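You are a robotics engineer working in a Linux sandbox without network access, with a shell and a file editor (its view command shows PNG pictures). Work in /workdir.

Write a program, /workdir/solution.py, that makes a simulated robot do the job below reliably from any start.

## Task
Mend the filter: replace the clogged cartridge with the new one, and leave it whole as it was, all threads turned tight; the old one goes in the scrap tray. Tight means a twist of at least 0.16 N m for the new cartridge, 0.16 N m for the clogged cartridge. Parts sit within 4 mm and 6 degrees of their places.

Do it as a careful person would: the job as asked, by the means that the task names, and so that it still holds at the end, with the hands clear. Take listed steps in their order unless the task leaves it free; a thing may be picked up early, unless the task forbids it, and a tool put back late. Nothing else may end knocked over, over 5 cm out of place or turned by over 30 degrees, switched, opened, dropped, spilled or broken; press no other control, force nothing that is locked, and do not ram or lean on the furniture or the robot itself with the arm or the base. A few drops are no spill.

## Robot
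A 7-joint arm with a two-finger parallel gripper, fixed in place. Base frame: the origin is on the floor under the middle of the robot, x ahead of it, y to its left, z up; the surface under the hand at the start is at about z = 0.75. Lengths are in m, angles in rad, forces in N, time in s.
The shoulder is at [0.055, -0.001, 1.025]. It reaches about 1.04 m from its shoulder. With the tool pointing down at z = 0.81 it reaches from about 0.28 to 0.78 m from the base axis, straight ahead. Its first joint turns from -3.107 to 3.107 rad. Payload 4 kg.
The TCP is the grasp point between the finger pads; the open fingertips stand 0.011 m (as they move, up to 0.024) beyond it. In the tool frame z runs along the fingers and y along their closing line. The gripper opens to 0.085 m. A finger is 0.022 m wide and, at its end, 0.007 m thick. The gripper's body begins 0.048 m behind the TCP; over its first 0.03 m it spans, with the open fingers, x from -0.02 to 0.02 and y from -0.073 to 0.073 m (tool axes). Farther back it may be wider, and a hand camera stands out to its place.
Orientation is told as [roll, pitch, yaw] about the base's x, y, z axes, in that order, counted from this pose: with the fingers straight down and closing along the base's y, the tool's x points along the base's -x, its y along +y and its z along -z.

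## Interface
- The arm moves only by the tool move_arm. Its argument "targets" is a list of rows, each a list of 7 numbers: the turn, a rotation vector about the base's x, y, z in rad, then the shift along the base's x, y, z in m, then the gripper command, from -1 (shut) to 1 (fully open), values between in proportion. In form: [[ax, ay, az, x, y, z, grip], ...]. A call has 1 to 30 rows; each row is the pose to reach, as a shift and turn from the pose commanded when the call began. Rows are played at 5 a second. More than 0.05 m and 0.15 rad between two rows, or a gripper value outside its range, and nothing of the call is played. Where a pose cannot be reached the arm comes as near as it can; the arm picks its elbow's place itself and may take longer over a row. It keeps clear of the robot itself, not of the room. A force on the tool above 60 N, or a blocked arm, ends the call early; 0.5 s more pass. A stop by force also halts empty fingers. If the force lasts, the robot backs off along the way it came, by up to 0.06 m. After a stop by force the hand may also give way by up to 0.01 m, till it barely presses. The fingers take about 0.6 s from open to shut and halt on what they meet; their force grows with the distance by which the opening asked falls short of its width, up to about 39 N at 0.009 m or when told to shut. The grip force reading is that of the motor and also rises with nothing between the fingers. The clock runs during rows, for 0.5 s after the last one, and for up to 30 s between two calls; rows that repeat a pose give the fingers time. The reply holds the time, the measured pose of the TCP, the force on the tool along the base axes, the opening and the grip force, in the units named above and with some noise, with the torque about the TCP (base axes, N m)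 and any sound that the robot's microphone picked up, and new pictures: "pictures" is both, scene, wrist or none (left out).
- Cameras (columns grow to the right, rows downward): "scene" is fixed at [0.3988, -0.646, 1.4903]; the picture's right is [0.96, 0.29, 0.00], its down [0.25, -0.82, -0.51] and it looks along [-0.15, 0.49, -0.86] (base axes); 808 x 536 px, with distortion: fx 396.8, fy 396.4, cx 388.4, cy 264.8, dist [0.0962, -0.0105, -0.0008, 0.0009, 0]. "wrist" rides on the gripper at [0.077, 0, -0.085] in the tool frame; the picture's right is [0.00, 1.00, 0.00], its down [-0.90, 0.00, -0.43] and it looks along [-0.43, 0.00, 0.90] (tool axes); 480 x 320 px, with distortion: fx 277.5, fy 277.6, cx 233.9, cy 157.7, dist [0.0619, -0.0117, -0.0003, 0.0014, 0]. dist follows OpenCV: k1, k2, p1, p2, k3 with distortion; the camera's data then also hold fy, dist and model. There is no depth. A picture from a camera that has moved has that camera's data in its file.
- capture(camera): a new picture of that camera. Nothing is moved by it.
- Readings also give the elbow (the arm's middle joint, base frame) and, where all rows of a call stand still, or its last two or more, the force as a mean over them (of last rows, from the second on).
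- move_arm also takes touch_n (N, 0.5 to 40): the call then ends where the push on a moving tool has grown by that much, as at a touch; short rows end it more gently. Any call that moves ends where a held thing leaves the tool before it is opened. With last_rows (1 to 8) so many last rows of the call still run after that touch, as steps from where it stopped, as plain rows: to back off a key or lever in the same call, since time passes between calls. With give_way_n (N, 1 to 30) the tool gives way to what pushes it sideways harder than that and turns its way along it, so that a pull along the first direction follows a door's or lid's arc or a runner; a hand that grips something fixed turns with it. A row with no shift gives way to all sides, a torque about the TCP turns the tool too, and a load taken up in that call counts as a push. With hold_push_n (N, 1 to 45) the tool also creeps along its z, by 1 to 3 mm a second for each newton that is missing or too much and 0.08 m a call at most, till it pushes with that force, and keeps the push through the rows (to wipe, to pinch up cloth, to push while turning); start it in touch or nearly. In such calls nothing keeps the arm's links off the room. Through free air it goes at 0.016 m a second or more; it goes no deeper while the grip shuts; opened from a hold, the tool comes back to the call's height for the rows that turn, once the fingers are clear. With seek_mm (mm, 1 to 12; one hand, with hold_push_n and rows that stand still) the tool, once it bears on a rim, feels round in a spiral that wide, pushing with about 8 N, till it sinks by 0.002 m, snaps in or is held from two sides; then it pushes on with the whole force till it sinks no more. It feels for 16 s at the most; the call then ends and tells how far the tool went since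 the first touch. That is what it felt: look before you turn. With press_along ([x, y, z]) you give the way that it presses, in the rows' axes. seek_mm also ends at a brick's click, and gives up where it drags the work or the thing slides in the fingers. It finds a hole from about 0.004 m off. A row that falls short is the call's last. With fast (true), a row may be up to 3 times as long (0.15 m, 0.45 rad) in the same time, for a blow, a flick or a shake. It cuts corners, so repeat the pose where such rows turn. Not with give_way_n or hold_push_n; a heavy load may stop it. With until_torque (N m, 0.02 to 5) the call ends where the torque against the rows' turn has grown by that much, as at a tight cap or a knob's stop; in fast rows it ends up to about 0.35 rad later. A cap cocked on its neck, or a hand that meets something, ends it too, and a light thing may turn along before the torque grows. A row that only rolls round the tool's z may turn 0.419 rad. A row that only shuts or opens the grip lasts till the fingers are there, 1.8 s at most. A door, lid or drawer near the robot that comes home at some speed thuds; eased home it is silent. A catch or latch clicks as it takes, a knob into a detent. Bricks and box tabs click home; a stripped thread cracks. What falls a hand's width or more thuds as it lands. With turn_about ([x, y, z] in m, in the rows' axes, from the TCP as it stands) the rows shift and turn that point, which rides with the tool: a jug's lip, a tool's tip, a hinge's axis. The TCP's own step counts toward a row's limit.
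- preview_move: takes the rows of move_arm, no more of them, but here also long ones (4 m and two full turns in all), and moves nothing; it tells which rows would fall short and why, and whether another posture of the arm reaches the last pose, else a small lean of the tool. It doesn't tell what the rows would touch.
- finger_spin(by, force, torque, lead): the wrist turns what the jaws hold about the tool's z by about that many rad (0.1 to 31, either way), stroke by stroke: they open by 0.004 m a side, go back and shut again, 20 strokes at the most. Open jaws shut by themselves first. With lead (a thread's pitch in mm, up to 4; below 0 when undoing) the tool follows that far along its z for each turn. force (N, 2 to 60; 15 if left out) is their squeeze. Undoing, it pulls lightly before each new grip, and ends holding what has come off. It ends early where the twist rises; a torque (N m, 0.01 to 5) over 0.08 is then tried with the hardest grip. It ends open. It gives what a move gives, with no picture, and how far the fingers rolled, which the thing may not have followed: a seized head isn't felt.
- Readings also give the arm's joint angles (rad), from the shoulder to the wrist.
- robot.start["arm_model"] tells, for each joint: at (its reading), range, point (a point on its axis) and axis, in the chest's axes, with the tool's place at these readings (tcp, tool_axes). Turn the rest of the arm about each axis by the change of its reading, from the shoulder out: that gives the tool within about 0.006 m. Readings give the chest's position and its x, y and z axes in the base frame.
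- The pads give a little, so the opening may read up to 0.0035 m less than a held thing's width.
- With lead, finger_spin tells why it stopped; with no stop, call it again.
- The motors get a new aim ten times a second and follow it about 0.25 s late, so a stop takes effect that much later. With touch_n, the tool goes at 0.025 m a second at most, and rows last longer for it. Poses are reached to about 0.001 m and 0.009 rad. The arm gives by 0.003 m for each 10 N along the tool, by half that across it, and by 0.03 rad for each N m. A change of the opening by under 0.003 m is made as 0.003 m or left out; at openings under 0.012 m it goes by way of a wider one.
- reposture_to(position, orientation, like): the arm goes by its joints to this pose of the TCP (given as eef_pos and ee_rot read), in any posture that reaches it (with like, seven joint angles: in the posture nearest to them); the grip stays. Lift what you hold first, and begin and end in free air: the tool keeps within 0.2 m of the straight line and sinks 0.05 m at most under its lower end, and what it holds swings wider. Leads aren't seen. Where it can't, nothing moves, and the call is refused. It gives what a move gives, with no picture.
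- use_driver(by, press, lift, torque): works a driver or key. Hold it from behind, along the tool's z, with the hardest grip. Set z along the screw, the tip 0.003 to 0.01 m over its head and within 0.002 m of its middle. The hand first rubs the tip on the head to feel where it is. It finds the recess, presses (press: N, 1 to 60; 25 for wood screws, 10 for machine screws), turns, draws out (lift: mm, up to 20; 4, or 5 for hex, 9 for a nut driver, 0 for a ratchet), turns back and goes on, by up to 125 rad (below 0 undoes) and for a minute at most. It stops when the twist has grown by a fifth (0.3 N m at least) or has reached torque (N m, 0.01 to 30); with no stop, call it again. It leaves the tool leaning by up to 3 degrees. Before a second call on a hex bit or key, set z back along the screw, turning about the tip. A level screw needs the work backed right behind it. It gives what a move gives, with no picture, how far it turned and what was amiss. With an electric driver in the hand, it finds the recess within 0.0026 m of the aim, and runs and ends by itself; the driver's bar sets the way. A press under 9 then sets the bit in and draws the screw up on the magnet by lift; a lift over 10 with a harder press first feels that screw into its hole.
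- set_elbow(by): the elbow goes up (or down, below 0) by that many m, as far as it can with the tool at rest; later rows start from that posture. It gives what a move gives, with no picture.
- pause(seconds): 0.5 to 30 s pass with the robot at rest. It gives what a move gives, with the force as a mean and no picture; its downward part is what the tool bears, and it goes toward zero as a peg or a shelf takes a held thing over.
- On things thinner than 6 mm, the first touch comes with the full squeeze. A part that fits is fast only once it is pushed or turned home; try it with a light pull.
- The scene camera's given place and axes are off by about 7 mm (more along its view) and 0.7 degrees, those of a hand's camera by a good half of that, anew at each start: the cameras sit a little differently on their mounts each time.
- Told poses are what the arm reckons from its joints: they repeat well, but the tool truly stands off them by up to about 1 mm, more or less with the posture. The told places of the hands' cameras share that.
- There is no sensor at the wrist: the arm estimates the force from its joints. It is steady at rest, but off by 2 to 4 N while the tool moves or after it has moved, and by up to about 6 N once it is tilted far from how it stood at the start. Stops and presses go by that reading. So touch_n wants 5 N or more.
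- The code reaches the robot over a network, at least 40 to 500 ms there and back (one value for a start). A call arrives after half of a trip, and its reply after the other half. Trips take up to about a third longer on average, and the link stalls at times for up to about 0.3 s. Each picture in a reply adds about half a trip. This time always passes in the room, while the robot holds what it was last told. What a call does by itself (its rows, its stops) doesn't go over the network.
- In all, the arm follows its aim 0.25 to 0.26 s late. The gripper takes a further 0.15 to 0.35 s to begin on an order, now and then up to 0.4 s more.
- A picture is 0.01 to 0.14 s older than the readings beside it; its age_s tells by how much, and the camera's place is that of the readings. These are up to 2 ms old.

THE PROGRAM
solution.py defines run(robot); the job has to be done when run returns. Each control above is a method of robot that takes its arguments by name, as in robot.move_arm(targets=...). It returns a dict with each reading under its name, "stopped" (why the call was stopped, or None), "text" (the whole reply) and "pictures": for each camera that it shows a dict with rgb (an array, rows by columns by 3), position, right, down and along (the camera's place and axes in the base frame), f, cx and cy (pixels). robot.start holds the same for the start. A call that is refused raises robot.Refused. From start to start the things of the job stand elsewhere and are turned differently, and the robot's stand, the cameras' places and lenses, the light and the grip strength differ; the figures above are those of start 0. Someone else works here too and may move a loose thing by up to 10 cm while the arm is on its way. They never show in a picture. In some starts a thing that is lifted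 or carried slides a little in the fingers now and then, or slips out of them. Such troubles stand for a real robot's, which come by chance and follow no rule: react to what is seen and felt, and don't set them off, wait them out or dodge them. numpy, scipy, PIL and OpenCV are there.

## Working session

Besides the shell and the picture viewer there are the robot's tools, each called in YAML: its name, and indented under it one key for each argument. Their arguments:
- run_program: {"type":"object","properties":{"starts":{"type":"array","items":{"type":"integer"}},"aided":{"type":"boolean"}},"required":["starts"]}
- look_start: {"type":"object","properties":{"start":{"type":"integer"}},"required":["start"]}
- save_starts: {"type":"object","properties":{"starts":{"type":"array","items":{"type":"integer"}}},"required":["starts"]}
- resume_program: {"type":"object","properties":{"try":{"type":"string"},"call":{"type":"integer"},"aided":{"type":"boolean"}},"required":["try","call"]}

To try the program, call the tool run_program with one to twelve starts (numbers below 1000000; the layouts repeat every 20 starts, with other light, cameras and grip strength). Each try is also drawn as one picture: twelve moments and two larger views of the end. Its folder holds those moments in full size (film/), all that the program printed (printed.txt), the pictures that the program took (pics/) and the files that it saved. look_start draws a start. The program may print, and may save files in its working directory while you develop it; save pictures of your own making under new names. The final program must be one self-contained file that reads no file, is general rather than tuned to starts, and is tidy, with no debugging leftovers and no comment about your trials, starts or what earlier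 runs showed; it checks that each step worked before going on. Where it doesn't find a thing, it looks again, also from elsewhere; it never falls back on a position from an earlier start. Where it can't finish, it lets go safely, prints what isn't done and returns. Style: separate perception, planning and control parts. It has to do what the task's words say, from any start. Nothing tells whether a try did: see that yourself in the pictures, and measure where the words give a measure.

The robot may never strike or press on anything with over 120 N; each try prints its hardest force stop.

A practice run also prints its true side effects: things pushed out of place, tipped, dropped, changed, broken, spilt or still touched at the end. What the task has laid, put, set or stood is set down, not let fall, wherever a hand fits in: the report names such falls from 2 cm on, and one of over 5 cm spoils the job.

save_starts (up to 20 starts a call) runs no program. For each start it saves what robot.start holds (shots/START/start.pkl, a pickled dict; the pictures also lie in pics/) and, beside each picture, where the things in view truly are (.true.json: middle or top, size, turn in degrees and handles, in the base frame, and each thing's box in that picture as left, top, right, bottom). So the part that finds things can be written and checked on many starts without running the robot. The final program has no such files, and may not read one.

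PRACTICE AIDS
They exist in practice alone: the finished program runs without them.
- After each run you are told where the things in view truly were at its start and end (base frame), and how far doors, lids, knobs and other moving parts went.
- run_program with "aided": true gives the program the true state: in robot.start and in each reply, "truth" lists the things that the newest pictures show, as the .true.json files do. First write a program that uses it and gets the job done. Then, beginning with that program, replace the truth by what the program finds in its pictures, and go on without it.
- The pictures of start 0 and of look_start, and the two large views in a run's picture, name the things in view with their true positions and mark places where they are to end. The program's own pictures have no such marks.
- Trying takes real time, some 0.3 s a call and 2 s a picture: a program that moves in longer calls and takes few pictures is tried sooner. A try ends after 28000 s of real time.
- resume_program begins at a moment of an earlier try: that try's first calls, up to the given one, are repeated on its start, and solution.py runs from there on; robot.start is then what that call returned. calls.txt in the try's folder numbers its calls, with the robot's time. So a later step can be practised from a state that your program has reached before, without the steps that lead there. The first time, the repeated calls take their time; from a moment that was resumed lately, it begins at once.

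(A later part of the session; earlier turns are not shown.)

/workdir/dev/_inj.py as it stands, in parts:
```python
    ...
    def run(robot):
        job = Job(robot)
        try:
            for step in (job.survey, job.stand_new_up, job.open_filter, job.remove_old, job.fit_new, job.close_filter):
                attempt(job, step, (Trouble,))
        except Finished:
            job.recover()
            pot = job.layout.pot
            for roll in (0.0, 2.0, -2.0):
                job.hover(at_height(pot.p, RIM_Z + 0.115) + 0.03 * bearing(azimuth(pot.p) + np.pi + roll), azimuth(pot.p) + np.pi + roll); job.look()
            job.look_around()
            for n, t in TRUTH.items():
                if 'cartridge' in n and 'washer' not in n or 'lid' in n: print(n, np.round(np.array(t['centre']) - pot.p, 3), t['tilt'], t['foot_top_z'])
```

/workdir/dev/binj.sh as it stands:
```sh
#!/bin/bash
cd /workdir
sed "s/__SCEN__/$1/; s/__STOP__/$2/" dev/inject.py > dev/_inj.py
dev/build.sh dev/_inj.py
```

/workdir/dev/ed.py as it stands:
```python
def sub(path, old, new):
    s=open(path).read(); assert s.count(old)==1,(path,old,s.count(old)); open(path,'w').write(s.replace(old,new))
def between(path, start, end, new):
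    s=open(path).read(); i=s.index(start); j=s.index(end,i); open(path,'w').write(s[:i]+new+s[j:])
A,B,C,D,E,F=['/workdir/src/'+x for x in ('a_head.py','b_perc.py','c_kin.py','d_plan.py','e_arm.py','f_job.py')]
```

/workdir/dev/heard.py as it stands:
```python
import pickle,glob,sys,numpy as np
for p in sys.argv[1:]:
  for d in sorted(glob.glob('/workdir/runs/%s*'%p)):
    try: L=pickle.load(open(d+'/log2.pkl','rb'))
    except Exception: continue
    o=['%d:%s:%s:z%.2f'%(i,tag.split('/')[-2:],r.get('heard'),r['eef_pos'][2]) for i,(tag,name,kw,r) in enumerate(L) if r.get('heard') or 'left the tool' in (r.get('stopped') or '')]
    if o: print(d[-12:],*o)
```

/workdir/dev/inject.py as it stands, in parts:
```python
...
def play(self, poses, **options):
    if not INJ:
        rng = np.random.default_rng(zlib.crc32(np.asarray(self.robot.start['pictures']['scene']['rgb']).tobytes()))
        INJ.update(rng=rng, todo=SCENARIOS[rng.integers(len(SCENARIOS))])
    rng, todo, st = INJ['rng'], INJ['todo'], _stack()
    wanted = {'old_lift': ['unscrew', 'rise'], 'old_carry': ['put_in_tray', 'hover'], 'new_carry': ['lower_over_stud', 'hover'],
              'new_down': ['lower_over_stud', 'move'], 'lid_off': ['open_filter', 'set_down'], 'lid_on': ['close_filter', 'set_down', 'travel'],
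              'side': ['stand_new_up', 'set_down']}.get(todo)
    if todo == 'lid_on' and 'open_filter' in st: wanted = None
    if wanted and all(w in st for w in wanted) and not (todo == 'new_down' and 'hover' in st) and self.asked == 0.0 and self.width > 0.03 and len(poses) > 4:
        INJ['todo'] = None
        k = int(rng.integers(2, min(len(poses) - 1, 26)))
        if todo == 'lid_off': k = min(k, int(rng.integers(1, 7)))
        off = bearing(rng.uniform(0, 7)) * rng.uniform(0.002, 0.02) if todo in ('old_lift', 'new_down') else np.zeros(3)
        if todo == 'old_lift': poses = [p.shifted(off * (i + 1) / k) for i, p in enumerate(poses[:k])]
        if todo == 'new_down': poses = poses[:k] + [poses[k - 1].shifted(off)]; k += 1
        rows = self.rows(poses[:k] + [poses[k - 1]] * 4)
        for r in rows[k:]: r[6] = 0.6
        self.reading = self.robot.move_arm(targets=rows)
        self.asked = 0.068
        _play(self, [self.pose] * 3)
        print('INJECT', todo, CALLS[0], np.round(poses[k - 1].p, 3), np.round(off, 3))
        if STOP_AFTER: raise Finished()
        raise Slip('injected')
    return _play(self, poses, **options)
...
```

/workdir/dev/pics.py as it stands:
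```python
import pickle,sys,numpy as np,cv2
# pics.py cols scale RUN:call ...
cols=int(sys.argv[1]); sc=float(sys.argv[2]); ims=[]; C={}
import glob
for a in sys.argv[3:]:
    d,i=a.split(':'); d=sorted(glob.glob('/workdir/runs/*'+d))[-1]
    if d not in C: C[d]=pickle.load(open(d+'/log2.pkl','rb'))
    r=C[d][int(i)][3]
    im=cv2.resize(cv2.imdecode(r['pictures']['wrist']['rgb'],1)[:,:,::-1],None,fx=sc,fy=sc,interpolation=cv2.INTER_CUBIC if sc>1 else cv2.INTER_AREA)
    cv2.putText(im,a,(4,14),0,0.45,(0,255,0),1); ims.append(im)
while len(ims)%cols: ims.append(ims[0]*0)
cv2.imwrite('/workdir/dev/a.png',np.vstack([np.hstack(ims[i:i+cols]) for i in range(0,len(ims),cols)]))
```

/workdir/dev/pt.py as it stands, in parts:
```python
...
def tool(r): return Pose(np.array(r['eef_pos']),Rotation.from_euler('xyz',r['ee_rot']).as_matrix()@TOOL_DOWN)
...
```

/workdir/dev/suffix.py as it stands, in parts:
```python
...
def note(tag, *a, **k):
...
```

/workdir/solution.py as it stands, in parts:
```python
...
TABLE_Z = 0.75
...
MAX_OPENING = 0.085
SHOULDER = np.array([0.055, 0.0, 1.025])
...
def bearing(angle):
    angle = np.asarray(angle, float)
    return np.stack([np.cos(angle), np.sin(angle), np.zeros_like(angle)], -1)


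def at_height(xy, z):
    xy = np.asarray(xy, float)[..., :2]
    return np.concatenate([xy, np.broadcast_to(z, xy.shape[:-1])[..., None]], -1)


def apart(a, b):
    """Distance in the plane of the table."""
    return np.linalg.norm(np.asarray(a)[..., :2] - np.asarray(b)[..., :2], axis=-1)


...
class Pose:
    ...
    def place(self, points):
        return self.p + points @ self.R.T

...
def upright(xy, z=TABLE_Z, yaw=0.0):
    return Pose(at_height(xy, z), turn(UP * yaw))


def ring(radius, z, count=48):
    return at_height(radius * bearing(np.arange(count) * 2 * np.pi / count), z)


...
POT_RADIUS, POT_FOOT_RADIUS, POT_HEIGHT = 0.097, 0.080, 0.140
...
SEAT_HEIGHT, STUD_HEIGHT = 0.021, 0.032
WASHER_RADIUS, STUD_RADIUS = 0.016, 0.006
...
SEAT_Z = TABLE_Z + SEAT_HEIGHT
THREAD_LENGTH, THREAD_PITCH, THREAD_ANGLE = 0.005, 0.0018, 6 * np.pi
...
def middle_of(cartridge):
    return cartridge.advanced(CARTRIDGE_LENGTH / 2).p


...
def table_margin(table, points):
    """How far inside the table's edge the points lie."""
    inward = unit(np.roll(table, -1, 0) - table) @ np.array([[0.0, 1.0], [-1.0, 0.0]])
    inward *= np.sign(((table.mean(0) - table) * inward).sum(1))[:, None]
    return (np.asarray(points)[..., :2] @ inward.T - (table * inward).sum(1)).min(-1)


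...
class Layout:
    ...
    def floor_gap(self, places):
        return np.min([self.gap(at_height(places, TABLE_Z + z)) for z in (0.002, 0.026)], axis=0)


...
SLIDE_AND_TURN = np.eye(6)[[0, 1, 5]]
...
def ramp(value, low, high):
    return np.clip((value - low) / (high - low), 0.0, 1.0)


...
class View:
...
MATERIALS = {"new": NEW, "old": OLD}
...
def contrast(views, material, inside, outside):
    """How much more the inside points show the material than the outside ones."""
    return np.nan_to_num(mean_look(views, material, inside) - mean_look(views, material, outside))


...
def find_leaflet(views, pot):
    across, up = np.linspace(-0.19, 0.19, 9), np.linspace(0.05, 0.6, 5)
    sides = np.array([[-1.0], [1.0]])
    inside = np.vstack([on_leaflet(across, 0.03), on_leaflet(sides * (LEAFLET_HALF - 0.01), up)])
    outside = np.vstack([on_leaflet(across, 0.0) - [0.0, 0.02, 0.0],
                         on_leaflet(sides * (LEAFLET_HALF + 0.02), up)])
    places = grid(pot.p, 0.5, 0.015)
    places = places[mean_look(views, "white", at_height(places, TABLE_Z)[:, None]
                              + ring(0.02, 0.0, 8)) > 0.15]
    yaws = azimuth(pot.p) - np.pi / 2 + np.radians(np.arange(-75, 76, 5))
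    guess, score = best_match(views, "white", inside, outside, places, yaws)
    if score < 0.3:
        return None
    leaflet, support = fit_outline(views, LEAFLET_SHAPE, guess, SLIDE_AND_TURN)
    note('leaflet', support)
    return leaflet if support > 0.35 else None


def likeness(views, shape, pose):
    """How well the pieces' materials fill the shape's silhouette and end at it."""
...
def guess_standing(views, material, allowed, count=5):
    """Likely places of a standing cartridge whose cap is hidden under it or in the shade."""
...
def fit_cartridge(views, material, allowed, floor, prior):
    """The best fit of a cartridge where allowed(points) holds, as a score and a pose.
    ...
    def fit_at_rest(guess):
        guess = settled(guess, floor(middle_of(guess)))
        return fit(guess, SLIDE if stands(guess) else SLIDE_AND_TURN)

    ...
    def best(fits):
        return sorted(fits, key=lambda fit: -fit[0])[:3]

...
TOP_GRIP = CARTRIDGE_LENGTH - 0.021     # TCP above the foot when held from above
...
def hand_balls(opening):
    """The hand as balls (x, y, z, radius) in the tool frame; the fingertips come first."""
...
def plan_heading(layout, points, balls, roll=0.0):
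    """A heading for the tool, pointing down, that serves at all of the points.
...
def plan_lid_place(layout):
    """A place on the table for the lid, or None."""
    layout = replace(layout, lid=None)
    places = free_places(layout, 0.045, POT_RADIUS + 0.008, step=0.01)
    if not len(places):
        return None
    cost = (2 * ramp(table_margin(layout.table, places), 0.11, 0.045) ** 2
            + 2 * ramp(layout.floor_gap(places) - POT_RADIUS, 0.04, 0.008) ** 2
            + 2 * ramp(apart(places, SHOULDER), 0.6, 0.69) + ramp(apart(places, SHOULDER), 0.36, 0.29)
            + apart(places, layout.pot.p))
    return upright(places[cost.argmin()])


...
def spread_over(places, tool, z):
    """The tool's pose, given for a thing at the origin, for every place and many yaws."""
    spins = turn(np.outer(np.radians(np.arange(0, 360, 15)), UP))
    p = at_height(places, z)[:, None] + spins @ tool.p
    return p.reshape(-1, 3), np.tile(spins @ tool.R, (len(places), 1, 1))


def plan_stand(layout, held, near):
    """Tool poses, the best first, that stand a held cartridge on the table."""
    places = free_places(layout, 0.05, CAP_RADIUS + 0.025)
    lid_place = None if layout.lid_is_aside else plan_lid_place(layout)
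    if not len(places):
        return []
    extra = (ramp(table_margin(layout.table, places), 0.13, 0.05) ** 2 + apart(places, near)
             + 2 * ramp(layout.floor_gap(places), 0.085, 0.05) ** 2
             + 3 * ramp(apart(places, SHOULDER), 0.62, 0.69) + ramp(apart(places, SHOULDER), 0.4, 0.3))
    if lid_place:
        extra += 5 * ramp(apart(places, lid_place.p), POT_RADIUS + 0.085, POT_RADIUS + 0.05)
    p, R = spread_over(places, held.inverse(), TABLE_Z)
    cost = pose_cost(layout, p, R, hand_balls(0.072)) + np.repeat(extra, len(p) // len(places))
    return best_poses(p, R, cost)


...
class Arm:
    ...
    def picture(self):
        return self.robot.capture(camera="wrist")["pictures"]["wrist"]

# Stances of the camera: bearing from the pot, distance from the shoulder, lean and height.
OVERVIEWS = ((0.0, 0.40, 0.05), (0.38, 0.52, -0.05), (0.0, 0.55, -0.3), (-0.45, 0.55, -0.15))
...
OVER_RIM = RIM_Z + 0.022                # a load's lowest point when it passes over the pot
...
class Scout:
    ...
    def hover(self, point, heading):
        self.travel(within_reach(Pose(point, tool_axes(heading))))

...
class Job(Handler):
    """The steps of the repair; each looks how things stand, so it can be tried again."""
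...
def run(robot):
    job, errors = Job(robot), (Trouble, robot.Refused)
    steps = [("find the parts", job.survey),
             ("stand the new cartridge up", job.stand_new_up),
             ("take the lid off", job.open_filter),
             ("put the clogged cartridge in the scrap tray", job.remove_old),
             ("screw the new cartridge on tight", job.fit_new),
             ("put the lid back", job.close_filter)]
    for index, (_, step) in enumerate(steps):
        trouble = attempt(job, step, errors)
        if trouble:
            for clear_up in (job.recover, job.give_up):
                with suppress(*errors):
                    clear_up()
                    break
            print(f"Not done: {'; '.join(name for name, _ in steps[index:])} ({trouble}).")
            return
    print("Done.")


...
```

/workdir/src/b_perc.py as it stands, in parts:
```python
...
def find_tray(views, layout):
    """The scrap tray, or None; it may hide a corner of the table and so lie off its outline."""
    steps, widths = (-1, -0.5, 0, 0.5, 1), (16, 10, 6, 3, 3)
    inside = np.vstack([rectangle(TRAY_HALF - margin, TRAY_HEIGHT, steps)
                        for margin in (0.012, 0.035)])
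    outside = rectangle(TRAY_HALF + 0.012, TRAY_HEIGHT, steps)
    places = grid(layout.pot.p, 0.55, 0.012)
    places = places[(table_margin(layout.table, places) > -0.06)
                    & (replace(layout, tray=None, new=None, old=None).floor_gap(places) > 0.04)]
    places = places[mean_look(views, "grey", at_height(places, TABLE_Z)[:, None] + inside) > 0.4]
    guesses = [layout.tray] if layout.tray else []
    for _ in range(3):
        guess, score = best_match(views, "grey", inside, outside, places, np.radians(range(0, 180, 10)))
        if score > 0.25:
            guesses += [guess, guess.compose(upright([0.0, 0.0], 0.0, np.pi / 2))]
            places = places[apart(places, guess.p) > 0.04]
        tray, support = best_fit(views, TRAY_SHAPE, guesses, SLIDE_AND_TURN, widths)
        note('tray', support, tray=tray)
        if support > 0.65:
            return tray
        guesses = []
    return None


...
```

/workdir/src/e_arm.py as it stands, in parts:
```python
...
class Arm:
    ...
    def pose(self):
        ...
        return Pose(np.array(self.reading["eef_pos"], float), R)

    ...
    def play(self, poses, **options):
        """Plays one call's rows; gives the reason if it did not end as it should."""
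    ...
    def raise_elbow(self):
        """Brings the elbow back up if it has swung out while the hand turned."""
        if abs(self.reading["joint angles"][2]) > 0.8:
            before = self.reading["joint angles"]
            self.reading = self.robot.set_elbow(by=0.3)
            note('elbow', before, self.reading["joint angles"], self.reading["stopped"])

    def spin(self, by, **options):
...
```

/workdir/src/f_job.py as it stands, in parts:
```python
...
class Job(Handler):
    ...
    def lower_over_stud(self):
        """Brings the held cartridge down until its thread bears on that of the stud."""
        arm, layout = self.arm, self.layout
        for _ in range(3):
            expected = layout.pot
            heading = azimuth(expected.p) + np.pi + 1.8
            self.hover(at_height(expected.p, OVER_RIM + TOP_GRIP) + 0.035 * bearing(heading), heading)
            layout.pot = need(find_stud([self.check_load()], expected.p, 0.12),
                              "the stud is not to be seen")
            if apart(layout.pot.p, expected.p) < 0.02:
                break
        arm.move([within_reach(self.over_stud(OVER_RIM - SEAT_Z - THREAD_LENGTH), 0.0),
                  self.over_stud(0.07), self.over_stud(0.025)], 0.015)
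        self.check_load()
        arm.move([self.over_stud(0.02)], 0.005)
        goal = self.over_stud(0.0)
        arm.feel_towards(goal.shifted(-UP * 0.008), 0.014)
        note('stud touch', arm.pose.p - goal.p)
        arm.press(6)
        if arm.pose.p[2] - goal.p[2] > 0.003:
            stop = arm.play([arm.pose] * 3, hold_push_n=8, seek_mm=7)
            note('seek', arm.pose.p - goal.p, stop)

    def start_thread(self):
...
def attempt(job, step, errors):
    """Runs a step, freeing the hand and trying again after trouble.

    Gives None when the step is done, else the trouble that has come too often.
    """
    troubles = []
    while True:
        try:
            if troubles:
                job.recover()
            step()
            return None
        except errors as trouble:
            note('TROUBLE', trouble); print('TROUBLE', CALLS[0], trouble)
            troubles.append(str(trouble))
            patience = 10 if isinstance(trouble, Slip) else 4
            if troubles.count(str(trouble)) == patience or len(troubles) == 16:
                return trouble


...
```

```bash
cd /workdir; cat > /tmp/e.py <<'E'
exec(open('/workdir/dev/ed.py').read())
sub(E,'''            before = self.reading["joint angles"]
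            self.reading = self.robot.set_elbow(by=0.3)
            note('elbow', before, self.reading["joint angles"], self.reading["stopped"])
''','''            self.reading = self.robot.set_elbow(by=0.3)
            note('elbow', self.reading["joint angles"], self.reading["stopped"])
''')
sub(F,'''            stop = arm.play([arm.pose] * 3, hold_push_n=8, seek_mm=7)
            note('seek', arm.pose.p - goal.p, stop)
''','''            arm.play([arm.pose] * 3, hold_push_n=8, seek_mm=7)
            note('seek', arm.pose.p - goal.p, arm.reading['stopped'])
''')
sub(F,'''            note('TROUBLE', trouble); print('TROUBLE', CALLS[0], trouble)
''','''            note('TROUBLE', trouble, print('TROUBLE', CALLS[0], trouble) or '')
''')
I='/workdir/dev/inject.py'
sub(I,"""'side': ['stand_new_up', 'set_down']}""","""'side': ['stand_new_up', 'set_down'], 'old_tray': ['put_in_tray', 'set_down', 'travel']}""")
sub(I,"""        if todo == 'lid_off': k""","""        if todo == 'old_tray': k = 2
        if todo == 'lid_off': k""")
sub(I,"""if todo in ('old_lift', 'new_down') else""","""* (2 if todo == 'old_tray' else 1) if todo in ('old_lift', 'new_down', 'old_tray') else""")
sub(I,"""if todo == 'old_lift': poses""","""if todo in ('old_lift', 'old_tray'): poses""")
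E
python /tmp/e.py
cat > dev/build.sh <<'E'
#!/bin/bash
cd /workdir
cat src/a_head.py src/b_perc.py src/c_kin.py src/d_plan.py src/e_arm.py src/f_job.py > solution.py
if [ "$1" != "final" ]; then cat "$@" dev/suffix.py >> solution.py; else sed -i '/^ *note(.*)$/d' solution.py; fi
python -c "import ast;ast.parse(open('solution.py').read())" && wc -l solution.py
E
dev/build.sh final; grep -n "note\|CALLS\|TROUBLE" solution.py; awk 'length>100{print FILENAME": "FNR": "length": "$0}' solution.py; python -m pyflakes solution.py 2>&1 | head; python - <<'E'
import ast,re
s=open('/workdir/solution.py').read(); t=ast.parse(s)
names=set()
for n in ast.walk(t):
    if isinstance(n,(ast.FunctionDef,ast.ClassDef)): names.add(n.name)
    if isinstance(n,ast.Name) and isinstance(n.ctx,ast.Store): names.add(n.id)
    if isinstance(n,ast.alias): names.add((n.asname or n.name))
    if isinstance(n,ast.arg): names.add(n.arg)
print([n for n in names if len(re.findall(r'\b'+re.escape(n)+r'\b',s))<2])
# unused locals
for f in ast.walk(t):
    if isinstance(f,ast.FunctionDef):
        st={n.id for n in ast.walk(f) if isinstance(n,ast.Name) and isinstance(n.ctx,ast.Store)}|{a.arg for a in f.args.args}
        ld={n.id for n in ast.walk(f) if isinstance(n,ast.Name) and isinstance(n.ctx,ast.Load)}
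        u=st-ld-{'_','self'}
        if u: print(f.name,u)
E
```

```text
2013 solution.py
solution.py: 633: 103:     tip = contrast(views, "white", pot.place(ring(STUD_RADIUS / 2, STUD_HEIGHT, 8)), pot.place(washer))
solution.py: 672: 104:         guess, score = best_match(views, "grey", inside, outside, places, np.radians(range(0, 180, 10)))
solution.py: 771: 101:         good = allowed(middle_of(pose)) and support > 0.5 and -0.012 < height < 0.05 and not mistaken
solution.py: 791: 102:         fits = best(fits + [fit_at_rest(guess) for guess in guess_standing(views, material, allowed)])
solution.py: 803: 102:     pot, prior, other = layout.pot, getattr(layout, name), layout.old if name == "new" else layout.new
solution.py: 830: 101:     score, pose = fit_cartridge([view], MATERIALS[name], lambda points: apart(points, pot.p) < 0.006,
solution.py: 1089: 102:             + 2 * ramp(apart(places, SHOULDER), 0.6, 0.69) + ramp(apart(places, SHOULDER), 0.36, 0.29)
solution.py: 1133: 106:     for roll, lean, (opening, shallow) in product(np.linspace(-2.1, 2.1, 15), (0, -0.2, 0.2, -0.45, 0.45),
solution.py: 1134: 102:                                                   ((MAX_OPENING, 0.0), (0.061, 0.0), (0.061, 0.015))):
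solution.py: 1207: 103:              + 3 * ramp(apart(places, SHOULDER), 0.62, 0.69) + ramp(apart(places, SHOULDER), 0.4, 0.3))
solution.py: 1223: 102:     p, R = spread_over(places, min(sides, key=lambda tool: abs(tool.R[2, 1]) + tool.R[2, 2]), TABLE_Z)
solution.py: 1284: 104:         if np.isfinite(cost) and gain > 0.003 and table_margin(layout.table, axis + shift).min() > 0.02:
solution.py: 1416: 102:         self.reading = self.robot.finger_spin(by=by, force=30, lead=np.sign(by) * 1000 * THREAD_PITCH,
solution.py: 1837: 102:             self.lid_heading = plan_heading(replace(layout, lid=None), knobs, hand_balls(MAX_OPENING))
solution.py: 1912: 102:             self.hover(at_height(expected.p, OVER_RIM + TOP_GRIP) + 0.035 * bearing(heading), heading)
python3.13: No module named pyflakes
[]
```

```bash
cd /workdir; cat > /tmp/e.py <<'E'
exec(open('/workdir/dev/ed.py').read())
sub(B,'''    tip = contrast(views, "white", pot.place(ring(STUD_RADIUS / 2, STUD_HEIGHT, 8)), pot.place(washer))
''','''    tip = contrast(views, "white", pot.place(ring(STUD_RADIUS / 2, STUD_HEIGHT, 8)),
                   pot.place(washer))
''')
sub(B,'''    steps, widths = (-1, -0.5, 0, 0.5, 1), (16, 10, 6, 3, 3)
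''','''    steps, yaws = (-1, -0.5, 0, 0.5, 1), np.radians(range(0, 180, 10))
''')
sub(B,'''places, np.radians(range(0, 180, 10)))
        if score > 0.25''','''places, yaws)
        if score > 0.25''')
sub(B,'''guesses, SLIDE_AND_TURN, widths)
        note('tray\'''','''guesses, SLIDE_AND_TURN, (16, 10, 6, 3, 3))
        note('tray\'''')
sub(B,'''        good = allowed(middle_of(pose)) and support > 0.5 and -0.012 < height < 0.05 and not mistaken
        return (support + likeness(views, shape, pose) - penalty if good else 0.0), pose
''','''        if mistaken or support <= 0.5 or not (allowed(middle_of(pose)) and -0.012 < height < 0.05):
            return 0.0, pose
        return support + likeness(views, shape, pose) - penalty, pose
''')
sub(B,'''        fits = best(fits + [fit_at_rest(guess) for guess in guess_standing(views, material, allowed)])
''','''        standing = guess_standing(views, material, allowed)
        fits = best(fits + [fit_at_rest(guess) for guess in standing])
''')
sub(B,'''    pot, prior, other = layout.pot, getattr(layout, name), layout.old if name == "new" else layout.new
''','''    pot, prior = layout.pot, getattr(layout, name)
    other = layout.old if name == "new" else layout.new
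''')
sub(B,'''    score, pose = fit_cartridge([view], MATERIALS[name], lambda points: apart(points, pot.p) < 0.006,
                                lambda point: SEAT_Z, upright(pot.p, SEAT_Z))
''','''    score, pose = fit_cartridge([view], MATERIALS[name],
                                allowed=lambda points: apart(points, pot.p) < 0.006,
                                floor=lambda point: SEAT_Z, prior=upright(pot.p, SEAT_Z))
''')
sub(D,'''    cost = (2 * ramp(table_margin(layout.table, places), 0.11, 0.045) ** 2
            + 2 * ramp(layout.floor_gap(places) - POT_RADIUS, 0.04, 0.008) ** 2
            + 2 * ramp(apart(places, SHOULDER), 0.6, 0.69) + ramp(apart(places, SHOULDER), 0.36, 0.29)
            + apart(places, layout.pot.p))
''','''    reach = apart(places, SHOULDER)
    cost = (2 * ramp(table_margin(layout.table, places), 0.11, 0.045) ** 2
            + 2 * ramp(layout.floor_gap(places) - POT_RADIUS, 0.04, 0.008) ** 2
            + 2 * ramp(reach, 0.6, 0.69) + ramp(reach, 0.36, 0.29) + apart(places, layout.pot.p))
''')
sub(D,'''    for roll, lean, (opening, shallow) in product(np.linspace(-2.1, 2.1, 15), (0, -0.2, 0.2, -0.45, 0.45),
                                                  ((MAX_OPENING, 0.0), (0.061, 0.0), (0.061, 0.015))):
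''','''    rolls, leanings = np.linspace(-2.1, 2.1, 15), (0, -0.2, 0.2, -0.45, 0.45)
    bites = ((MAX_OPENING, 0.0), (0.061, 0.0), (0.061, 0.015))
    for roll, lean, (opening, shallow) in product(rolls, leanings, bites):
''')
sub(D,'''    extra = (ramp(table_margin(layout.table, places), 0.13, 0.05) ** 2 + apart(places, near)
             + 2 * ramp(layout.floor_gap(places), 0.085, 0.05) ** 2
             + 3 * ramp(apart(places, SHOULDER), 0.62, 0.69) + ramp(apart(places, SHOULDER), 0.4, 0.3))
''','''    reach = apart(places, SHOULDER)
    extra = (ramp(table_margin(layout.table, places), 0.13, 0.05) ** 2 + apart(places, near)
             + 2 * ramp(layout.floor_gap(places), 0.085, 0.05) ** 2
             + 3 * ramp(reach, 0.62, 0.69) + ramp(reach, 0.4, 0.3))
''')
sub(D,'''    p, R = spread_over(places, min(sides, key=lambda tool: abs(tool.R[2, 1]) + tool.R[2, 2]), TABLE_Z)
''','''    level = min(sides, key=lambda tool: abs(tool.R[2, 1]) + tool.R[2, 2])
    p, R = spread_over(places, level, TABLE_Z)
''')
sub(D,'''        if np.isfinite(cost) and gain > 0.003 and table_margin(layout.table, axis + shift).min() > 0.02:
''','''        on_table = table_margin(layout.table, axis + shift).min() > 0.02
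        if np.isfinite(cost) and gain > 0.003 and on_table:
''')
sub(E,'''        self.reading = self.robot.finger_spin(by=by, force=30, lead=np.sign(by) * 1000 * THREAD_PITCH,
                                              **options)
''','''        lead = np.sign(by) * 1000 * THREAD_PITCH
        self.reading = self.robot.finger_spin(by=by, force=30, lead=lead, **options)
''')
sub(F,'''            self.lid_heading = plan_heading(replace(layout, lid=None), knobs, hand_balls(MAX_OPENING))
''','''            self.lid_heading = plan_heading(replace(layout, lid=None), knobs,
                                            hand_balls(MAX_OPENING))
''')
sub(F,'''            self.hover(at_height(expected.p, OVER_RIM + TOP_GRIP) + 0.035 * bearing(heading), heading)
''','''            beside = expected.p + 0.035 * bearing(heading)
            self.hover(at_height(beside, OVER_RIM + TOP_GRIP), heading)
''')
sub(F,'''    job, errors = Job(robot), (Trouble, robot.Refused)
''','''    job = Job(robot)
    errors = (Trouble, robot.Refused, ValueError, cv2.error)    # the last two: a fit that fails
''')
sub(E,'''        return self.robot.capture(camera="wrist")["pictures"]["wrist"]
''','''        return self.robot.capture(camera="wrist")["pictures"]["wrist"]

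''')
E
python /tmp/e.py; dev/build.sh final; awk 'length>100{print FILENAME": "FNR": "length": "$0}' solution.py; dev/binj.sh "['old_tray']" False
```

```text
2026 solution.py
2155 solution.py
```

run_program:
  starts: [257,277,262,263,272]
  aided: true

```text
start 257: the program ran to its end; ended at 522 s after 155 calls; force stops 0; side effects: none; picture: runs/044_start257/film.png
truly, at the start (base frame, m): clay filter pot middle [0.494, -0.093, 0.82], turned -40.0 degrees; clay filter lid middle [0.494, -0.093, 0.908], turned -40.0 degrees; new cartridge middle [0.53, -0.324, 0.776], turned 169.0 degrees; scrap tray top [0.342, -0.455, 0.754], turned -88.0 degrees; scrap tray middle [0.342, -0.455, 0.767], turned -88.0 degrees
truly, at the end (base frame, m): clay filter pot middle [0.494, -0.093, 0.82], turned -41.0 degrees; clay filter lid middle [0.495, -0.094, 0.908], turned -40.0 degrees; clogged cartridge middle [0.344, -0.454, 0.807], turned 104.0 degrees; leaflet middle [0.757, -0.246, 0.883], turned -89.0 degrees
INJECT old_tray 77 [ 0.351 -0.447  0.901] [0.007 0.005 0.   ]
TROUBLE 77 injected
Done.

start 277: the program ran to its end; ended at 559 s after 156 calls; force stops 0; side effects: none; picture: runs/044_start277/film.png
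truly, at the start (base frame, m): clay filter pot middle [0.494, -0.093, 0.82], turned -40.0 degrees; clay filter lid middle [0.494, -0.093, 0.908], turned -40.0 degrees; new cartridge middle [0.53, -0.324, 0.776], turned 169.0 degrees; scrap tray top [0.342, -0.455, 0.754], turned -88.0 degrees; scrap tray middle [0.342, -0.455, 0.767], turned -88.0 degrees
truly, at the end (base frame, m): clay filter pot middle [0.492, -0.094, 0.82], turned -40.0 degrees; clay filter lid middle [0.493, -0.094, 0.908], turned -40.0 degrees; clogged cartridge middle [0.344, -0.455, 0.807], turned 102.0 degrees; leaflet middle [0.757, -0.246, 0.883], turned -89.0 degrees
INJECT old_tray 75 [ 0.357 -0.454  0.902] [0.014 0.    0.   ]
TROUBLE 75 injected
Done.

start 262: the program ran to its end; ended at 569 s after 153 calls; force stops 0; side effects: none; picture: runs/044_start262/film.png
truly, at the start (base frame, m): clay filter pot middle [0.598, -0.196, 0.82], turned -140.0 degrees; clay filter lid middle [0.598, -0.196, 0.908], turned -140.0 degrees; new cartridge middle [0.629, -0.488, 0.776], turned 174.0 degrees; scrap tray top [0.449, -0.486, 0.754], turned -83.0 degrees; scrap tray middle [0.449, -0.486, 0.767], turned -83.0 degrees
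truly, at the end (base frame, m): clay filter pot middle [0.597, -0.195, 0.82], turned -140.0 degrees; clay filter lid middle [0.598, -0.195, 0.908], turned -139.0 degrees; clogged cartridge middle [0.451, -0.485, 0.807], turned 3.0 degrees; scrap tray top [0.45, -0.486, 0.754], turned -83.0 degrees; leaflet middle [0.882, -0.162, 0.883], turned -98.0 degrees; scrap tray middle [0.45, -0.486, 0.767], turned -83.0 degrees
INJECT old_tray 73 [ 0.461 -0.502  0.903] [ 0.01  -0.019  0.   ]
TROUBLE 73 injected
Done.

start 263: the program ran to its end; ended at 543 s after 153 calls; force stops 0; side effects: none; picture: runs/044_start263/film.png
truly, at the start (base frame, m): clay filter pot middle [0.349, -0.485, 0.82], turned -146.0 degrees; clay filter lid middle [0.349, -0.485, 0.908], turned -146.0 degrees; new cartridge middle [0.281, -0.696, 0.776], turned -148.0 degrees; scrap tray top [0.135, -0.598, 0.754], turned -144.0 degrees
truly, at the end (base frame, m): clay filter pot middle [0.348, -0.485, 0.82], turned -146.0 degrees; clay filter lid middle [0.349, -0.485, 0.908], turned -147.0 degrees; clogged cartridge middle [0.137, -0.598, 0.807], turned 20.0 degrees; scrap tray top [0.135, -0.598, 0.754], turned -144.0 degrees; scrap tray middle [0.135, -0.598, 0.767], turned -144.0 degrees; leaflet middle [0.624, -0.636, 0.883], turned -135.0 degrees
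INJECT old_tray 75 [ 0.133 -0.602  0.902] [-0.004 -0.005  0.   ]
TROUBLE 75 injected
Done.

start 272: the program ran to its end; ended at 587 s after 167 calls; force stops 0; side effects: none; picture: runs/044_start272/film.png
truly, at the start (base frame, m): clay filter pot middle [0.37, -0.506, 0.82], turned -158.0 degrees; clay filter lid middle [0.37, -0.506, 0.908], turned -158.0 degrees; new cartridge middle [0.255, -0.706, 0.776], turned -122.0 degrees; scrap tray top [0.077, -0.538, 0.754], turned -132.0 degrees; scrap tray middle [0.077, -0.538, 0.767], turned -132.0 degrees
truly, at the end (base frame, m): clay filter lid middle [0.37, -0.505, 0.908], turned -157.0 degrees; clogged cartridge middle [0.079, -0.539, 0.807], turned -15.0 degrees; scrap tray top [0.077, -0.539, 0.754], turned -132.0 degrees; leaflet middle [0.636, -0.642, 0.883], turned -127.0 degrees; scrap tray middle [0.077, -0.539, 0.767], turned -132.0 degrees
INJECT old_tray 88 [ 0.091 -0.532  0.903] [0.011 0.006 0.   ]
TROUBLE 88 injected
Done.
```

```bash
cd /workdir; python dev/heard.py 04 2>&1 | tail -8 | cut -c1-200; dev/build.sh /dev/null; cat dev/scan.py | head -30
```

```text
041_start242 68:['rise', 'move']:None:z0.95
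041_start246 105:['travel', 'move']:None:z0.91
041_start248 26:['travel', 'move']:None:z0.83 89:['rise', 'move']:None:z0.97
041_start249 25:['travel', 'move']:None:z0.82
2101 solution.py
import pickle,sys,numpy as np,glob
# events: things that moved while not near the hand, slips, and slides in the hand
for d in sorted(sum([glob.glob('/workdir/runs/'+a+'*') for a in sys.argv[1:]],[])):
    L=pickle.load(open(d+'/log2.pkl','rb')); last={}; out=[]; tcp=None; w=0.085
    for i,(tag,name,kw,r) in enumerate(L):
        ptcp,pw=tcp,w
        if 'eef_pos' in r: tcp=np.array(r['eef_pos']); w=r['grip_width']
        slip=pw>0.03 and w<0.02 or 'left the tool' in (r.get('stopped') or '')
        for t in r.get('truth') or []:
            if 'centre' not in t or 'washer' in t['name']: continue
            c=np.array(t['centre']); n=t['name']
            if n in last and np.linalg.norm(c-last[n][0])>0.006:
                held=(pw<0.056 or w<0.056) and np.linalg.norm(last[n][0]-ptcp)<0.06
                if slip and held: out.append('%d SLIP %s from %s at tcp %s -> %s tilt %d'%(i,n[:7],last[n][0],np.round(tcp,3),c,t['tilt']))
                elif not held and (last[n][1]>=i-3 or np.linalg.norm(c-tcp)>0.06): out.append('%d MOVED %s %s -> %s tilt %d (%s) tcp %s -> %s'%(i,n[:14],last[n][0],c,t['tilt'],'/'.join(tag.split('/')[-3:]),np.round(ptcp,2),np.round(tcp,2)))
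            last[n]=(c,i)
    if out: print(d.split('/')[-1]); print('\n'.join('   '+o for o in out))
```

run_program:
  starts: [300,301,302,303,304,305,306,307,308,309,310,311]
  aided: true

```text
start 300: the program ran to its end; ended at 509 s after 143 calls; force stops 0; side effects: none; picture: runs/045_start300/film.png
truly, at the start (base frame, m): clay filter pot middle [0.302, -0.512, 0.82], turned -135.0 degrees; clay filter lid middle [0.302, -0.512, 0.908], turned -135.0 degrees; new cartridge middle [0.133, -0.656, 0.776], turned 54.0 degrees; scrap tray top [0.032, -0.588, 0.754], turned -134.0 degrees; scrap tray middle [0.032, -0.588, 0.767], turned -134.0 degrees
truly, at the end (base frame, m): clay filter lid middle [0.301, -0.513, 0.908], turned -135.0 degrees; clogged cartridge middle [0.034, -0.589, 0.807], turned 80.0 degrees; scrap tray top [0.032, -0.588, 0.754], turned -134.0 degrees; leaflet middle [0.454, -0.703, 0.883], turned -130.0 degrees; scrap tray middle [0.032, -0.588, 0.767], turned -134.0 degrees
Done.

start 301: the program ran to its end; ended at 499 s after 126 calls; force stops 0; side effects: none; picture: runs/045_start301/film.png
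truly, at the start (base frame, m): clay filter pot middle [0.421, -0.49, 0.82], turned -142.0 degrees; clay filter lid middle [0.421, -0.49, 0.908], turned -142.0 degrees; new cartridge middle [0.279, -0.831, 0.776], turned -179.0 degrees; scrap tray top [0.189, -0.548, 0.754], turned -141.0 degrees
truly, at the end (base frame, m): clay filter pot middle [0.423, -0.489, 0.82], turned -153.0 degrees; clay filter lid middle [0.423, -0.49, 0.908], turned -142.0 degrees; clogged cartridge middle [0.191, -0.548, 0.807], turned 61.0 degrees; scrap tray top [0.189, -0.548, 0.754], turned -141.0 degrees; scrap tray middle [0.189, -0.548, 0.767], turned -141.0 degrees; leaflet middle [0.682, -0.706, 0.883], turned -128.0 degrees
Done.

start 302: the program ran to its end; ended at 486 s after 126 calls; force stops 0; side effects: none; picture: runs/045_start302/film.png
truly, at the start (base frame, m): clay filter pot middle [0.599, -0.196, 0.82], turned -140.0 degrees; clay filter lid middle [0.599, -0.196, 0.908], turned -140.0 degrees; new cartridge middle [0.629, -0.487, 0.776], turned 174.0 degrees; scrap tray top [0.45, -0.486, 0.754], turned -83.0 degrees; scrap tray middle [0.45, -0.486, 0.767], turned -83.0 degrees
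truly, at the end (base frame, m): clay filter pot middle [0.599, -0.196, 0.82], turned -140.0 degrees; clay filter lid middle [0.599, -0.196, 0.908], turned -140.0 degrees; clogged cartridge middle [0.45, -0.484, 0.807], turned 71.0 degrees; scrap tray top [0.45, -0.486, 0.754], turned -83.0 degrees; leaflet middle [0.882, -0.162, 0.883], turned -98.0 degrees; scrap tray middle [0.45, -0.486, 0.767], turned -83.0 degrees
Done.

start 303: the program ran to its end; ended at 477 s after 127 calls; force stops 0; side effects: none; picture: runs/045_start303/film.png
truly, at the start (base frame, m): clay filter pot middle [0.349, -0.485, 0.82], turned -146.0 degrees; clay filter lid middle [0.349, -0.485, 0.908], turned -146.0 degrees; new cartridge middle [0.281, -0.696, 0.776], turned -148.0 degrees; scrap tray top [0.135, -0.598, 0.754], turned -144.0 degrees
truly, at the end (base frame, m): clay filter pot middle [0.348, -0.485, 0.82], turned -146.0 degrees; clay filter lid middle [0.348, -0.486, 0.908], turned -146.0 degrees; clogged cartridge middle [0.137, -0.599, 0.807], turned 71.0 degrees; scrap tray top [0.135, -0.598, 0.754], turned -144.0 degrees; scrap tray middle [0.135, -0.598, 0.767], turned -144.0 degrees
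Done.

start 304: the program ran to its end; ended at 482 s after 127 calls; force stops 0; side effects: none; picture: runs/045_start304/film.png
truly, at the start (base frame, m): clay filter pot middle [0.247, -0.523, 0.82], turned 161.0 degrees; clay filter lid middle [0.247, -0.523, 0.908], turned 161.0 degrees; new cartridge middle [0.183, -0.764, 0.776], turned 103.0 degrees; scrap tray top [0.006, -0.622, 0.754], turned -134.0 degrees
truly, at the end (base frame, m): clay filter pot middle [0.246, -0.521, 0.82], turned 161.0 degrees; clay filter lid middle [0.246, -0.521, 0.908], turned 161.0 degrees; clogged cartridge middle [0.007, -0.623, 0.807], turned 18.0 degrees; scrap tray top [0.006, -0.622, 0.754], turned -134.0 degrees; leaflet middle [0.532, -0.661, 0.883], turned -139.0 degrees; scrap tray middle [0.006, -0.622, 0.767], turned -134.0 degrees
Done.

start 305: the program ran to its end; ended at 538 s after 149 calls; force stops 0; side effects: none; picture: runs/045_start305/film.png
truly, at the start (base frame, m): clay filter pot middle [0.382, -0.487, 0.82], turned -115.0 degrees; clay filter lid middle [0.382, -0.487, 0.908], turned -115.0 degrees; new cartridge middle [0.312, -0.723, 0.776], turned -127.0 degrees; scrap tray top [0.159, -0.62, 0.754], turned -121.0 degrees
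truly, at the end (base frame, m): clay filter pot middle [0.381, -0.488, 0.82], turned -115.0 degrees; clay filter lid middle [0.382, -0.488, 0.908], turned -115.0 degrees; clogged cartridge middle [0.161, -0.62, 0.807], turned 85.0 degrees; scrap tray top [0.159, -0.62, 0.754], turned -121.0 degrees; leaflet middle [0.603, -0.668, 0.883], turned -140.0 degrees; scrap tray middle [0.159, -0.62, 0.767], turned -121.0 degrees
Done.

start 306: the program ran to its end; ended at 534 s after 140 calls; force stops 0; side effects: none; picture: runs/045_start306/film.png
truly, at the start (base frame, m): clay filter pot middle [0.371, -0.398, 0.82], turned -149.0 degrees; clay filter lid middle [0.371, -0.398, 0.908], turned -149.0 degrees; new cartridge middle [0.206, -0.663, 0.776], turned -85.0 degrees; scrap tray top [0.069, -0.487, 0.754], turned -160.0 degrees; scrap tray middle [0.069, -0.487, 0.767], turned -160.0 degrees
truly, at the end (base frame, m): clay filter pot middle [0.371, -0.398, 0.82], turned -149.0 degrees; clay filter lid middle [0.372, -0.399, 0.908], turned -149.0 degrees; clogged cartridge middle [0.071, -0.489, 0.807], turned 57.0 degrees; scrap tray top [0.069, -0.487, 0.754], turned -160.0 degrees; leaflet middle [0.527, -0.649, 0.883], turned -133.0 degrees; scrap tray middle [0.069, -0.487, 0.767], turned -160.0 degrees
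solution.py:2076: RuntimeWarning: invalid value encountered in arccos
  if 'cartridge' in name: s.append('tilt %.0f/%.0f' % (np.degrees(np.arccos(pose.R[2, 2])), t['tilt']))
Done.

start 307: the program ran to its end; ended at 532 s after 143 calls; force stops 0; side effects: none; picture: runs/045_start307/film.png
truly, at the start (base frame, m): clay filter pot middle [0.255, -0.589, 0.82], turned 165.0 degrees; clay filter lid middle [0.255, -0.589, 0.908], turned 165.0 degrees; new cartridge middle [0.005, -0.759, 0.776], turned -32.0 degrees; scrap tray top [0.011, -0.563, 0.754], turned 163.0 degrees; scrap tray middle [0.011, -0.563, 0.767], turned 163.0 degrees
truly, at the end (base frame, m): clay filter pot middle [0.256, -0.589, 0.82], turned 156.0 degrees; clay filter lid middle [0.256, -0.589, 0.908], turned 165.0 degrees; clogged cartridge middle [0.012, -0.565, 0.807], turned 17.0 degrees; scrap tray top [0.011, -0.563, 0.754], turned 163.0 degrees; leaflet middle [0.361, -0.882, 0.883], turned 178.0 degrees; scrap tray middle [0.011, -0.563, 0.767], turned 163.0 degrees
Done.

start 308: the program ran to its end; ended at 517 s after 127 calls; force stops 0; side effects: none; picture: runs/045_start308/film.png
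truly, at the start (base frame, m): clay filter pot middle [0.285, -0.373, 0.82], turned 176.0 degrees; clay filter lid middle [0.285, -0.373, 0.908], turned 176.0 degrees; new cartridge middle [0.176, -0.59, 0.776], turned 20.0 degrees; scrap tray top [0.026, -0.477, 0.754], turned -127.0 degrees; scrap tray middle [0.026, -0.477, 0.767], turned -127.0 degrees
truly, at the end (base frame, m): clay filter pot middle [0.285, -0.374, 0.82], turned 176.0 degrees; clay filter lid middle [0.285, -0.374, 0.908], turned 176.0 degrees; clogged cartridge middle [0.028, -0.478, 0.807], turned 23.0 degrees; scrap tray top [0.026, -0.477, 0.754], turned -127.0 degrees; leaflet middle [0.514, -0.615, 0.883], turned -127.0 degrees; scrap tray middle [0.026, -0.477, 0.767], turned -127.0 degrees
Done.

start 309: the program ran to its end; ended at 518 s after 126 calls; force stops 0; side effects: none; picture: runs/045_start309/film.png
truly, at the start (base frame, m): clay filter pot middle [0.347, -0.421, 0.82], turned 179.0 degrees; clay filter lid middle [0.347, -0.421, 0.908], turned 179.0 degrees; new cartridge middle [0.219, -0.68, 0.776], turned -2.0 degrees; scrap tray top [0.088, -0.518, 0.754], turned -157.0 degrees
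truly, at the end (base frame, m): clay filter lid middle [0.347, -0.422, 0.908], turned 179.0 degrees; clogged cartridge middle [0.09, -0.52, 0.807], turned 31.0 degrees; scrap tray top [0.088, -0.519, 0.754], turned -157.0 degrees; scrap tray middle [0.088, -0.519, 0.767], turned -157.0 degrees
Done.

start 310: the program ran to its end; ended at 504 s after 129 calls; force stops 0; side effects: none; picture: runs/045_start310/film.png
truly, at the start (base frame, m): clay filter pot middle [0.351, -0.305, 0.82], turned -169.0 degrees; clay filter lid middle [0.351, -0.305, 0.908], turned -169.0 degrees; new cartridge middle [0.246, -0.648, 0.776], turned 24.0 degrees; scrap tray top [0.134, -0.426, 0.754], turned -121.0 degrees; scrap tray middle [0.134, -0.426, 0.767], turned -121.0 degrees; leaflet middle [0.597, -0.583, 0.883], turned -132.0 degrees
truly, at the end (base frame, m): clay filter pot middle [0.351, -0.305, 0.82], turned -169.0 degrees; clay filter lid middle [0.351, -0.304, 0.908], turned -169.0 degrees; clogged cartridge middle [0.137, -0.426, 0.807], turned 41.0 degrees; scrap tray top [0.134, -0.426, 0.754], turned -121.0 degrees; scrap tray middle [0.134, -0.426, 0.767], turned -121.0 degrees; leaflet middle [0.597, -0.583, 0.883], turned -132.0 degrees
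Done.

start 311: the program ran to its end; ended at 496 s after 126 calls; force stops 0; side effects: none; picture: runs/045_start311/film.png
truly, at the start (base frame, m): clay filter pot middle [0.247, -0.379, 0.82], turned -133.0 degrees; clay filter lid middle [0.247, -0.379, 0.908], turned -133.0 degrees; new cartridge middle [0.148, -0.68, 0.776], turned 131.0 degrees; scrap tray top [0.068, -0.515, 0.754], turned -147.0 degrees; scrap tray middle [0.068, -0.515, 0.767], turned -147.0 degrees
truly, at the end (base frame, m): clay filter pot middle [0.247, -0.38, 0.82], turned -133.0 degrees; clay filter lid middle [0.247, -0.381, 0.908], turned -133.0 degrees; clogged cartridge middle [0.069, -0.517, 0.807], turned 84.0 degrees; scrap tray top [0.068, -0.515, 0.754], turned -147.0 degrees; scrap tray middle [0.068, -0.515, 0.767], turned -147.0 degrees
Done.
```

```bash
cd /workdir; cat > dev/margins.py <<'E'
import glob,sys,re,collections,numpy as np
S=collections.defaultdict(list)
for d in sorted(sum([glob.glob('/workdir/runs/'+a+'*') for a in sys.argv[1:]],[])):
    for l in open(d+'/notes.txt'):
        w=l.split()
        if len(w)<3: continue
        k=w[1]; who=d.split('/')[-1][:3]+'_'+d.split('start')[-1]+':'+w[0]
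        nums=[]
        for x in w[2:]:
            try: nums.append(float(x))
            except ValueError: break
        if k=='round': S['round '+('pot' if 'pot_err' in l else 'lid')].append((nums[0],who))
        elif k in('calib','leaflet','tray','wound'): S[k].append((nums[0],who))
        elif k=='cartridge' and nums[0]>0: S[k].append((nums[0],who))
        elif k in('held','lid') and nums: S[k].append((max(nums),who))
        elif k=='stud' and len(nums)==3: S['stud score'].append((nums[0],who)); S['stud support'].append((nums[1],who)); S['stud tip'].append((nums[2],who))
        elif k=='stud': v=eval(w[3]); S['stud touch z'].append((v[2],who)); S['-stud touch z'].append((-v[2],who))
        elif k=='down': S['down'].append((nums[0]*1e3,who)); S['-down'].append((-nums[0]*1e3,who))
        elif k=='take': S['-take'].append((-nums[0]*1e3,who))
        elif k=='final': v=eval(w[2]); S['-final'].append((-np.hypot(*v[:2]),who))
        elif k in('seek','regrip','flip','roll','loosen','elbow','TROUBLE'): S[k].append((0,who))
for k,v in S.items(): print(k,len(v),' '.join('%.2f@%s'%x for x in sorted(v)[:4]))
E
python dev/margins.py 041 043 044 045; python dev/scan.py 045 | cut -c1-170
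```

```text
round lid 82 0.38@043_256:11 0.47@043_256:3 0.57@041_242:11 0.60@044_262:11
calib 41 0.94@043_260:16 0.95@045_300:16 0.96@043_294:16 0.96@045_307:16
leaflet 41 0.68@044_277:16 0.69@044_257:16 0.70@043_257:16 0.73@043_253:16
tray 121 0.19@043_257:81 0.21@043_257:94 0.21@043_257:68 0.24@043_257:56
cartridge 304 1.01@043_294:37 1.02@043_254:40 1.05@043_254:37 1.05@043_274:40
TROUBLE 22 0.00@041_234:123 0.00@041_234:184 0.00@041_234:244 0.00@041_234:64
elbow 25 0.00@041_234:165 0.00@041_234:177 0.00@041_234:193 0.00@041_245:49
-take 224 -1.30@043_294:39 -1.24@041_248:116 -1.20@045_305:21 -1.16@041_243:52
held 390 0.41@043_234:45 0.50@043_254:45 0.54@043_274:45 0.56@045_305:43
down 172 -4.34@043_257:30 -3.69@045_310:30 -3.63@041_245:45 -3.19@041_250:30
-down 172 -17.50@043_257:45 -12.50@045_305:33 -7.80@041_252:100 -4.25@043_259:44
lid 122 0.98@043_274:149 1.02@041_252:153 1.05@043_254:135 1.05@043_259:34
round pot 169 0.80@043_259:83 0.80@043_294:129 0.80@043_294:66 0.81@043_259:49
stud score 39 0.90@043_256:95 0.92@045_307:109 0.94@041_247:112 0.94@043_260:106
stud support 39 1.00@041_242:110 1.00@041_243:93 1.00@041_244:92 1.00@041_245:108
stud tip 39 0.79@043_256:95 0.80@041_249:114 0.82@043_259:92 0.89@041_243:93
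stud touch z 39 -1.40@041_250:99 -1.10@041_249:118 -1.10@045_302:96 -1.00@043_255:99
-stud touch z 39 -2.00@045_305:116 -0.20@043_254:117 -0.10@043_294:114 -0.10@045_304:97
wound 39 18.50@041_242:121 18.50@041_243:104 18.50@041_244:104 18.50@041_245:119
-final 39 -1.80@045_306:140 -1.71@041_244:127 -1.48@045_311:126 -1.40@041_252:170
regrip 3 0.00@041_246:137 0.00@041_249:122 0.00@045_305:121
```

```bash
cd /workdir; sed -n 6,26p runs/045_start305/notes.txt | cut -c1-150; echo; sed -n 6,24p runs/043_start234/notes.txt | cut -c1-150; grep -h "^3 round" runs/*/notes.txt | awk '{print $3}' | sort -n | head -12 | tr '\n' ' '; python dev/pics.py 3 1 043_start256:3 045_start305:43 043_start234:45 045_start305:24 045_start305:28 043_start294:37
```

```text
16 cartridge 1.61 4 cart_err[2.2,0.5,0.0] tilt 92/92
16 grasp 2.94 112 0.072
19 cartridge 1.7 5 cart_err[1.2,0.4,0.0] tilt 92/92
21 take 0.0012
24 held 1.02 1 1.05 0.984 [-0.2,0.6,9.2] cart_err[1.5,2.6,3.9] tilt 98/92
28 held 1.01 0.987 0.935 0.885 [1.3,-1.0,-1.1] cart_err[-1.4,-1.9,8.8] tilt 92/79
33 down 0.0125
35 grasp 0.0737 52 0.072
38 cartridge 1.05 12 cart_err[-1.1,-1.4,0.0] tilt 92/92
40 take 0.000512
43 held 0.559 0.539 0.505 0.455 [0.8,-0.8,0.7] cart_err[-1.9,-1.1,1.8] tilt 92/92
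46 held 1.07 0.932 0.961 0.976 [-0.3,-1.2,-0.2] cart_err[0.3,-0.1,-2.5] tilt 0/1
48 down -0.00147
50 grasp 0 0 0.085
52 elbow [-0.117, 1.14, 0.297, 1.0, 0.621, 1.34, -2.065] None
54 covered [1000.0,1000.0,1000.0,1000.0,1000.0,1000.0,1000.0,1000.0]
54 covered [1000.0,1000.0,1000.0,1000.0,1000.0,1000.0,1000.0,1000.0]
54 covered [1000.0,1000.0,1000.0,1000.0,1000.0,1000.0,1000.0,1000.0]
54 lid 0.975 1.05 1.09 lid_err[0.7,-0.0]
56 take 0.00063
59 held 1.12 1.1 1.05 1 [-0.5,0.7,0.0] lid_err[0.2,1.1]

16 cartridge 1.5 4 cart_err[0.4,1.3,0.0] tilt 92/92
16 grasp 3.57 134 0.064
20 cartridge 1.31 5 cart_err[1.0,0.6,0.0] tilt 92/92
22 take 0.000641
25 held 1.12 1.1 1.05 1 [0.5,0.9,-0.6] cart_err[0.5,0.8,-0.5] tilt 92/92
29 held 1.12 1.1 1.05 1 [2.1,0.4,0.6] cart_err[0.7,1.5,-0.5] tilt 92/92
31 down -0.00105
33 grasp 0.276 52 0.072
37 cartridge 1.16 12 cart_err[0.6,-0.8,0.0] tilt 92/92
37 grasp 0.316 52 0.072
40 cartridge 1.09 12 cart_err[0.9,-1.3,0.0] tilt 92/92
42 take 0.000385
45 held 0.413 0.376 0.38 0.34 [0.7,-0.2,-0.2] cart_err[1.0,-0.5,0.4] tilt 92/92
48 held 1.12 1.1 1.05 0.99 [0.7,1.5,-1.0] cart_err[1.2,1.0,-2.1] tilt 0/0
50 down -0.00208
52 grasp 0 0 0.085
55 covered [1000.0,1000.0,1000.0,1000.0,1000.0,1000.0,1000.0,1000.0]
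55 covered [1000.0,1000.0,1000.0,1000.0,1000.0,1000.0,1000.0,1000.0]
55 covered [1000.0,1000.0,1000.0,1000.0,1000.0,1000.0,1000.0,1000.0]
0 0 0.412 0.473 0.486 0.519 0.519 0.53 0.542 0.603 0.611 0.662 
```

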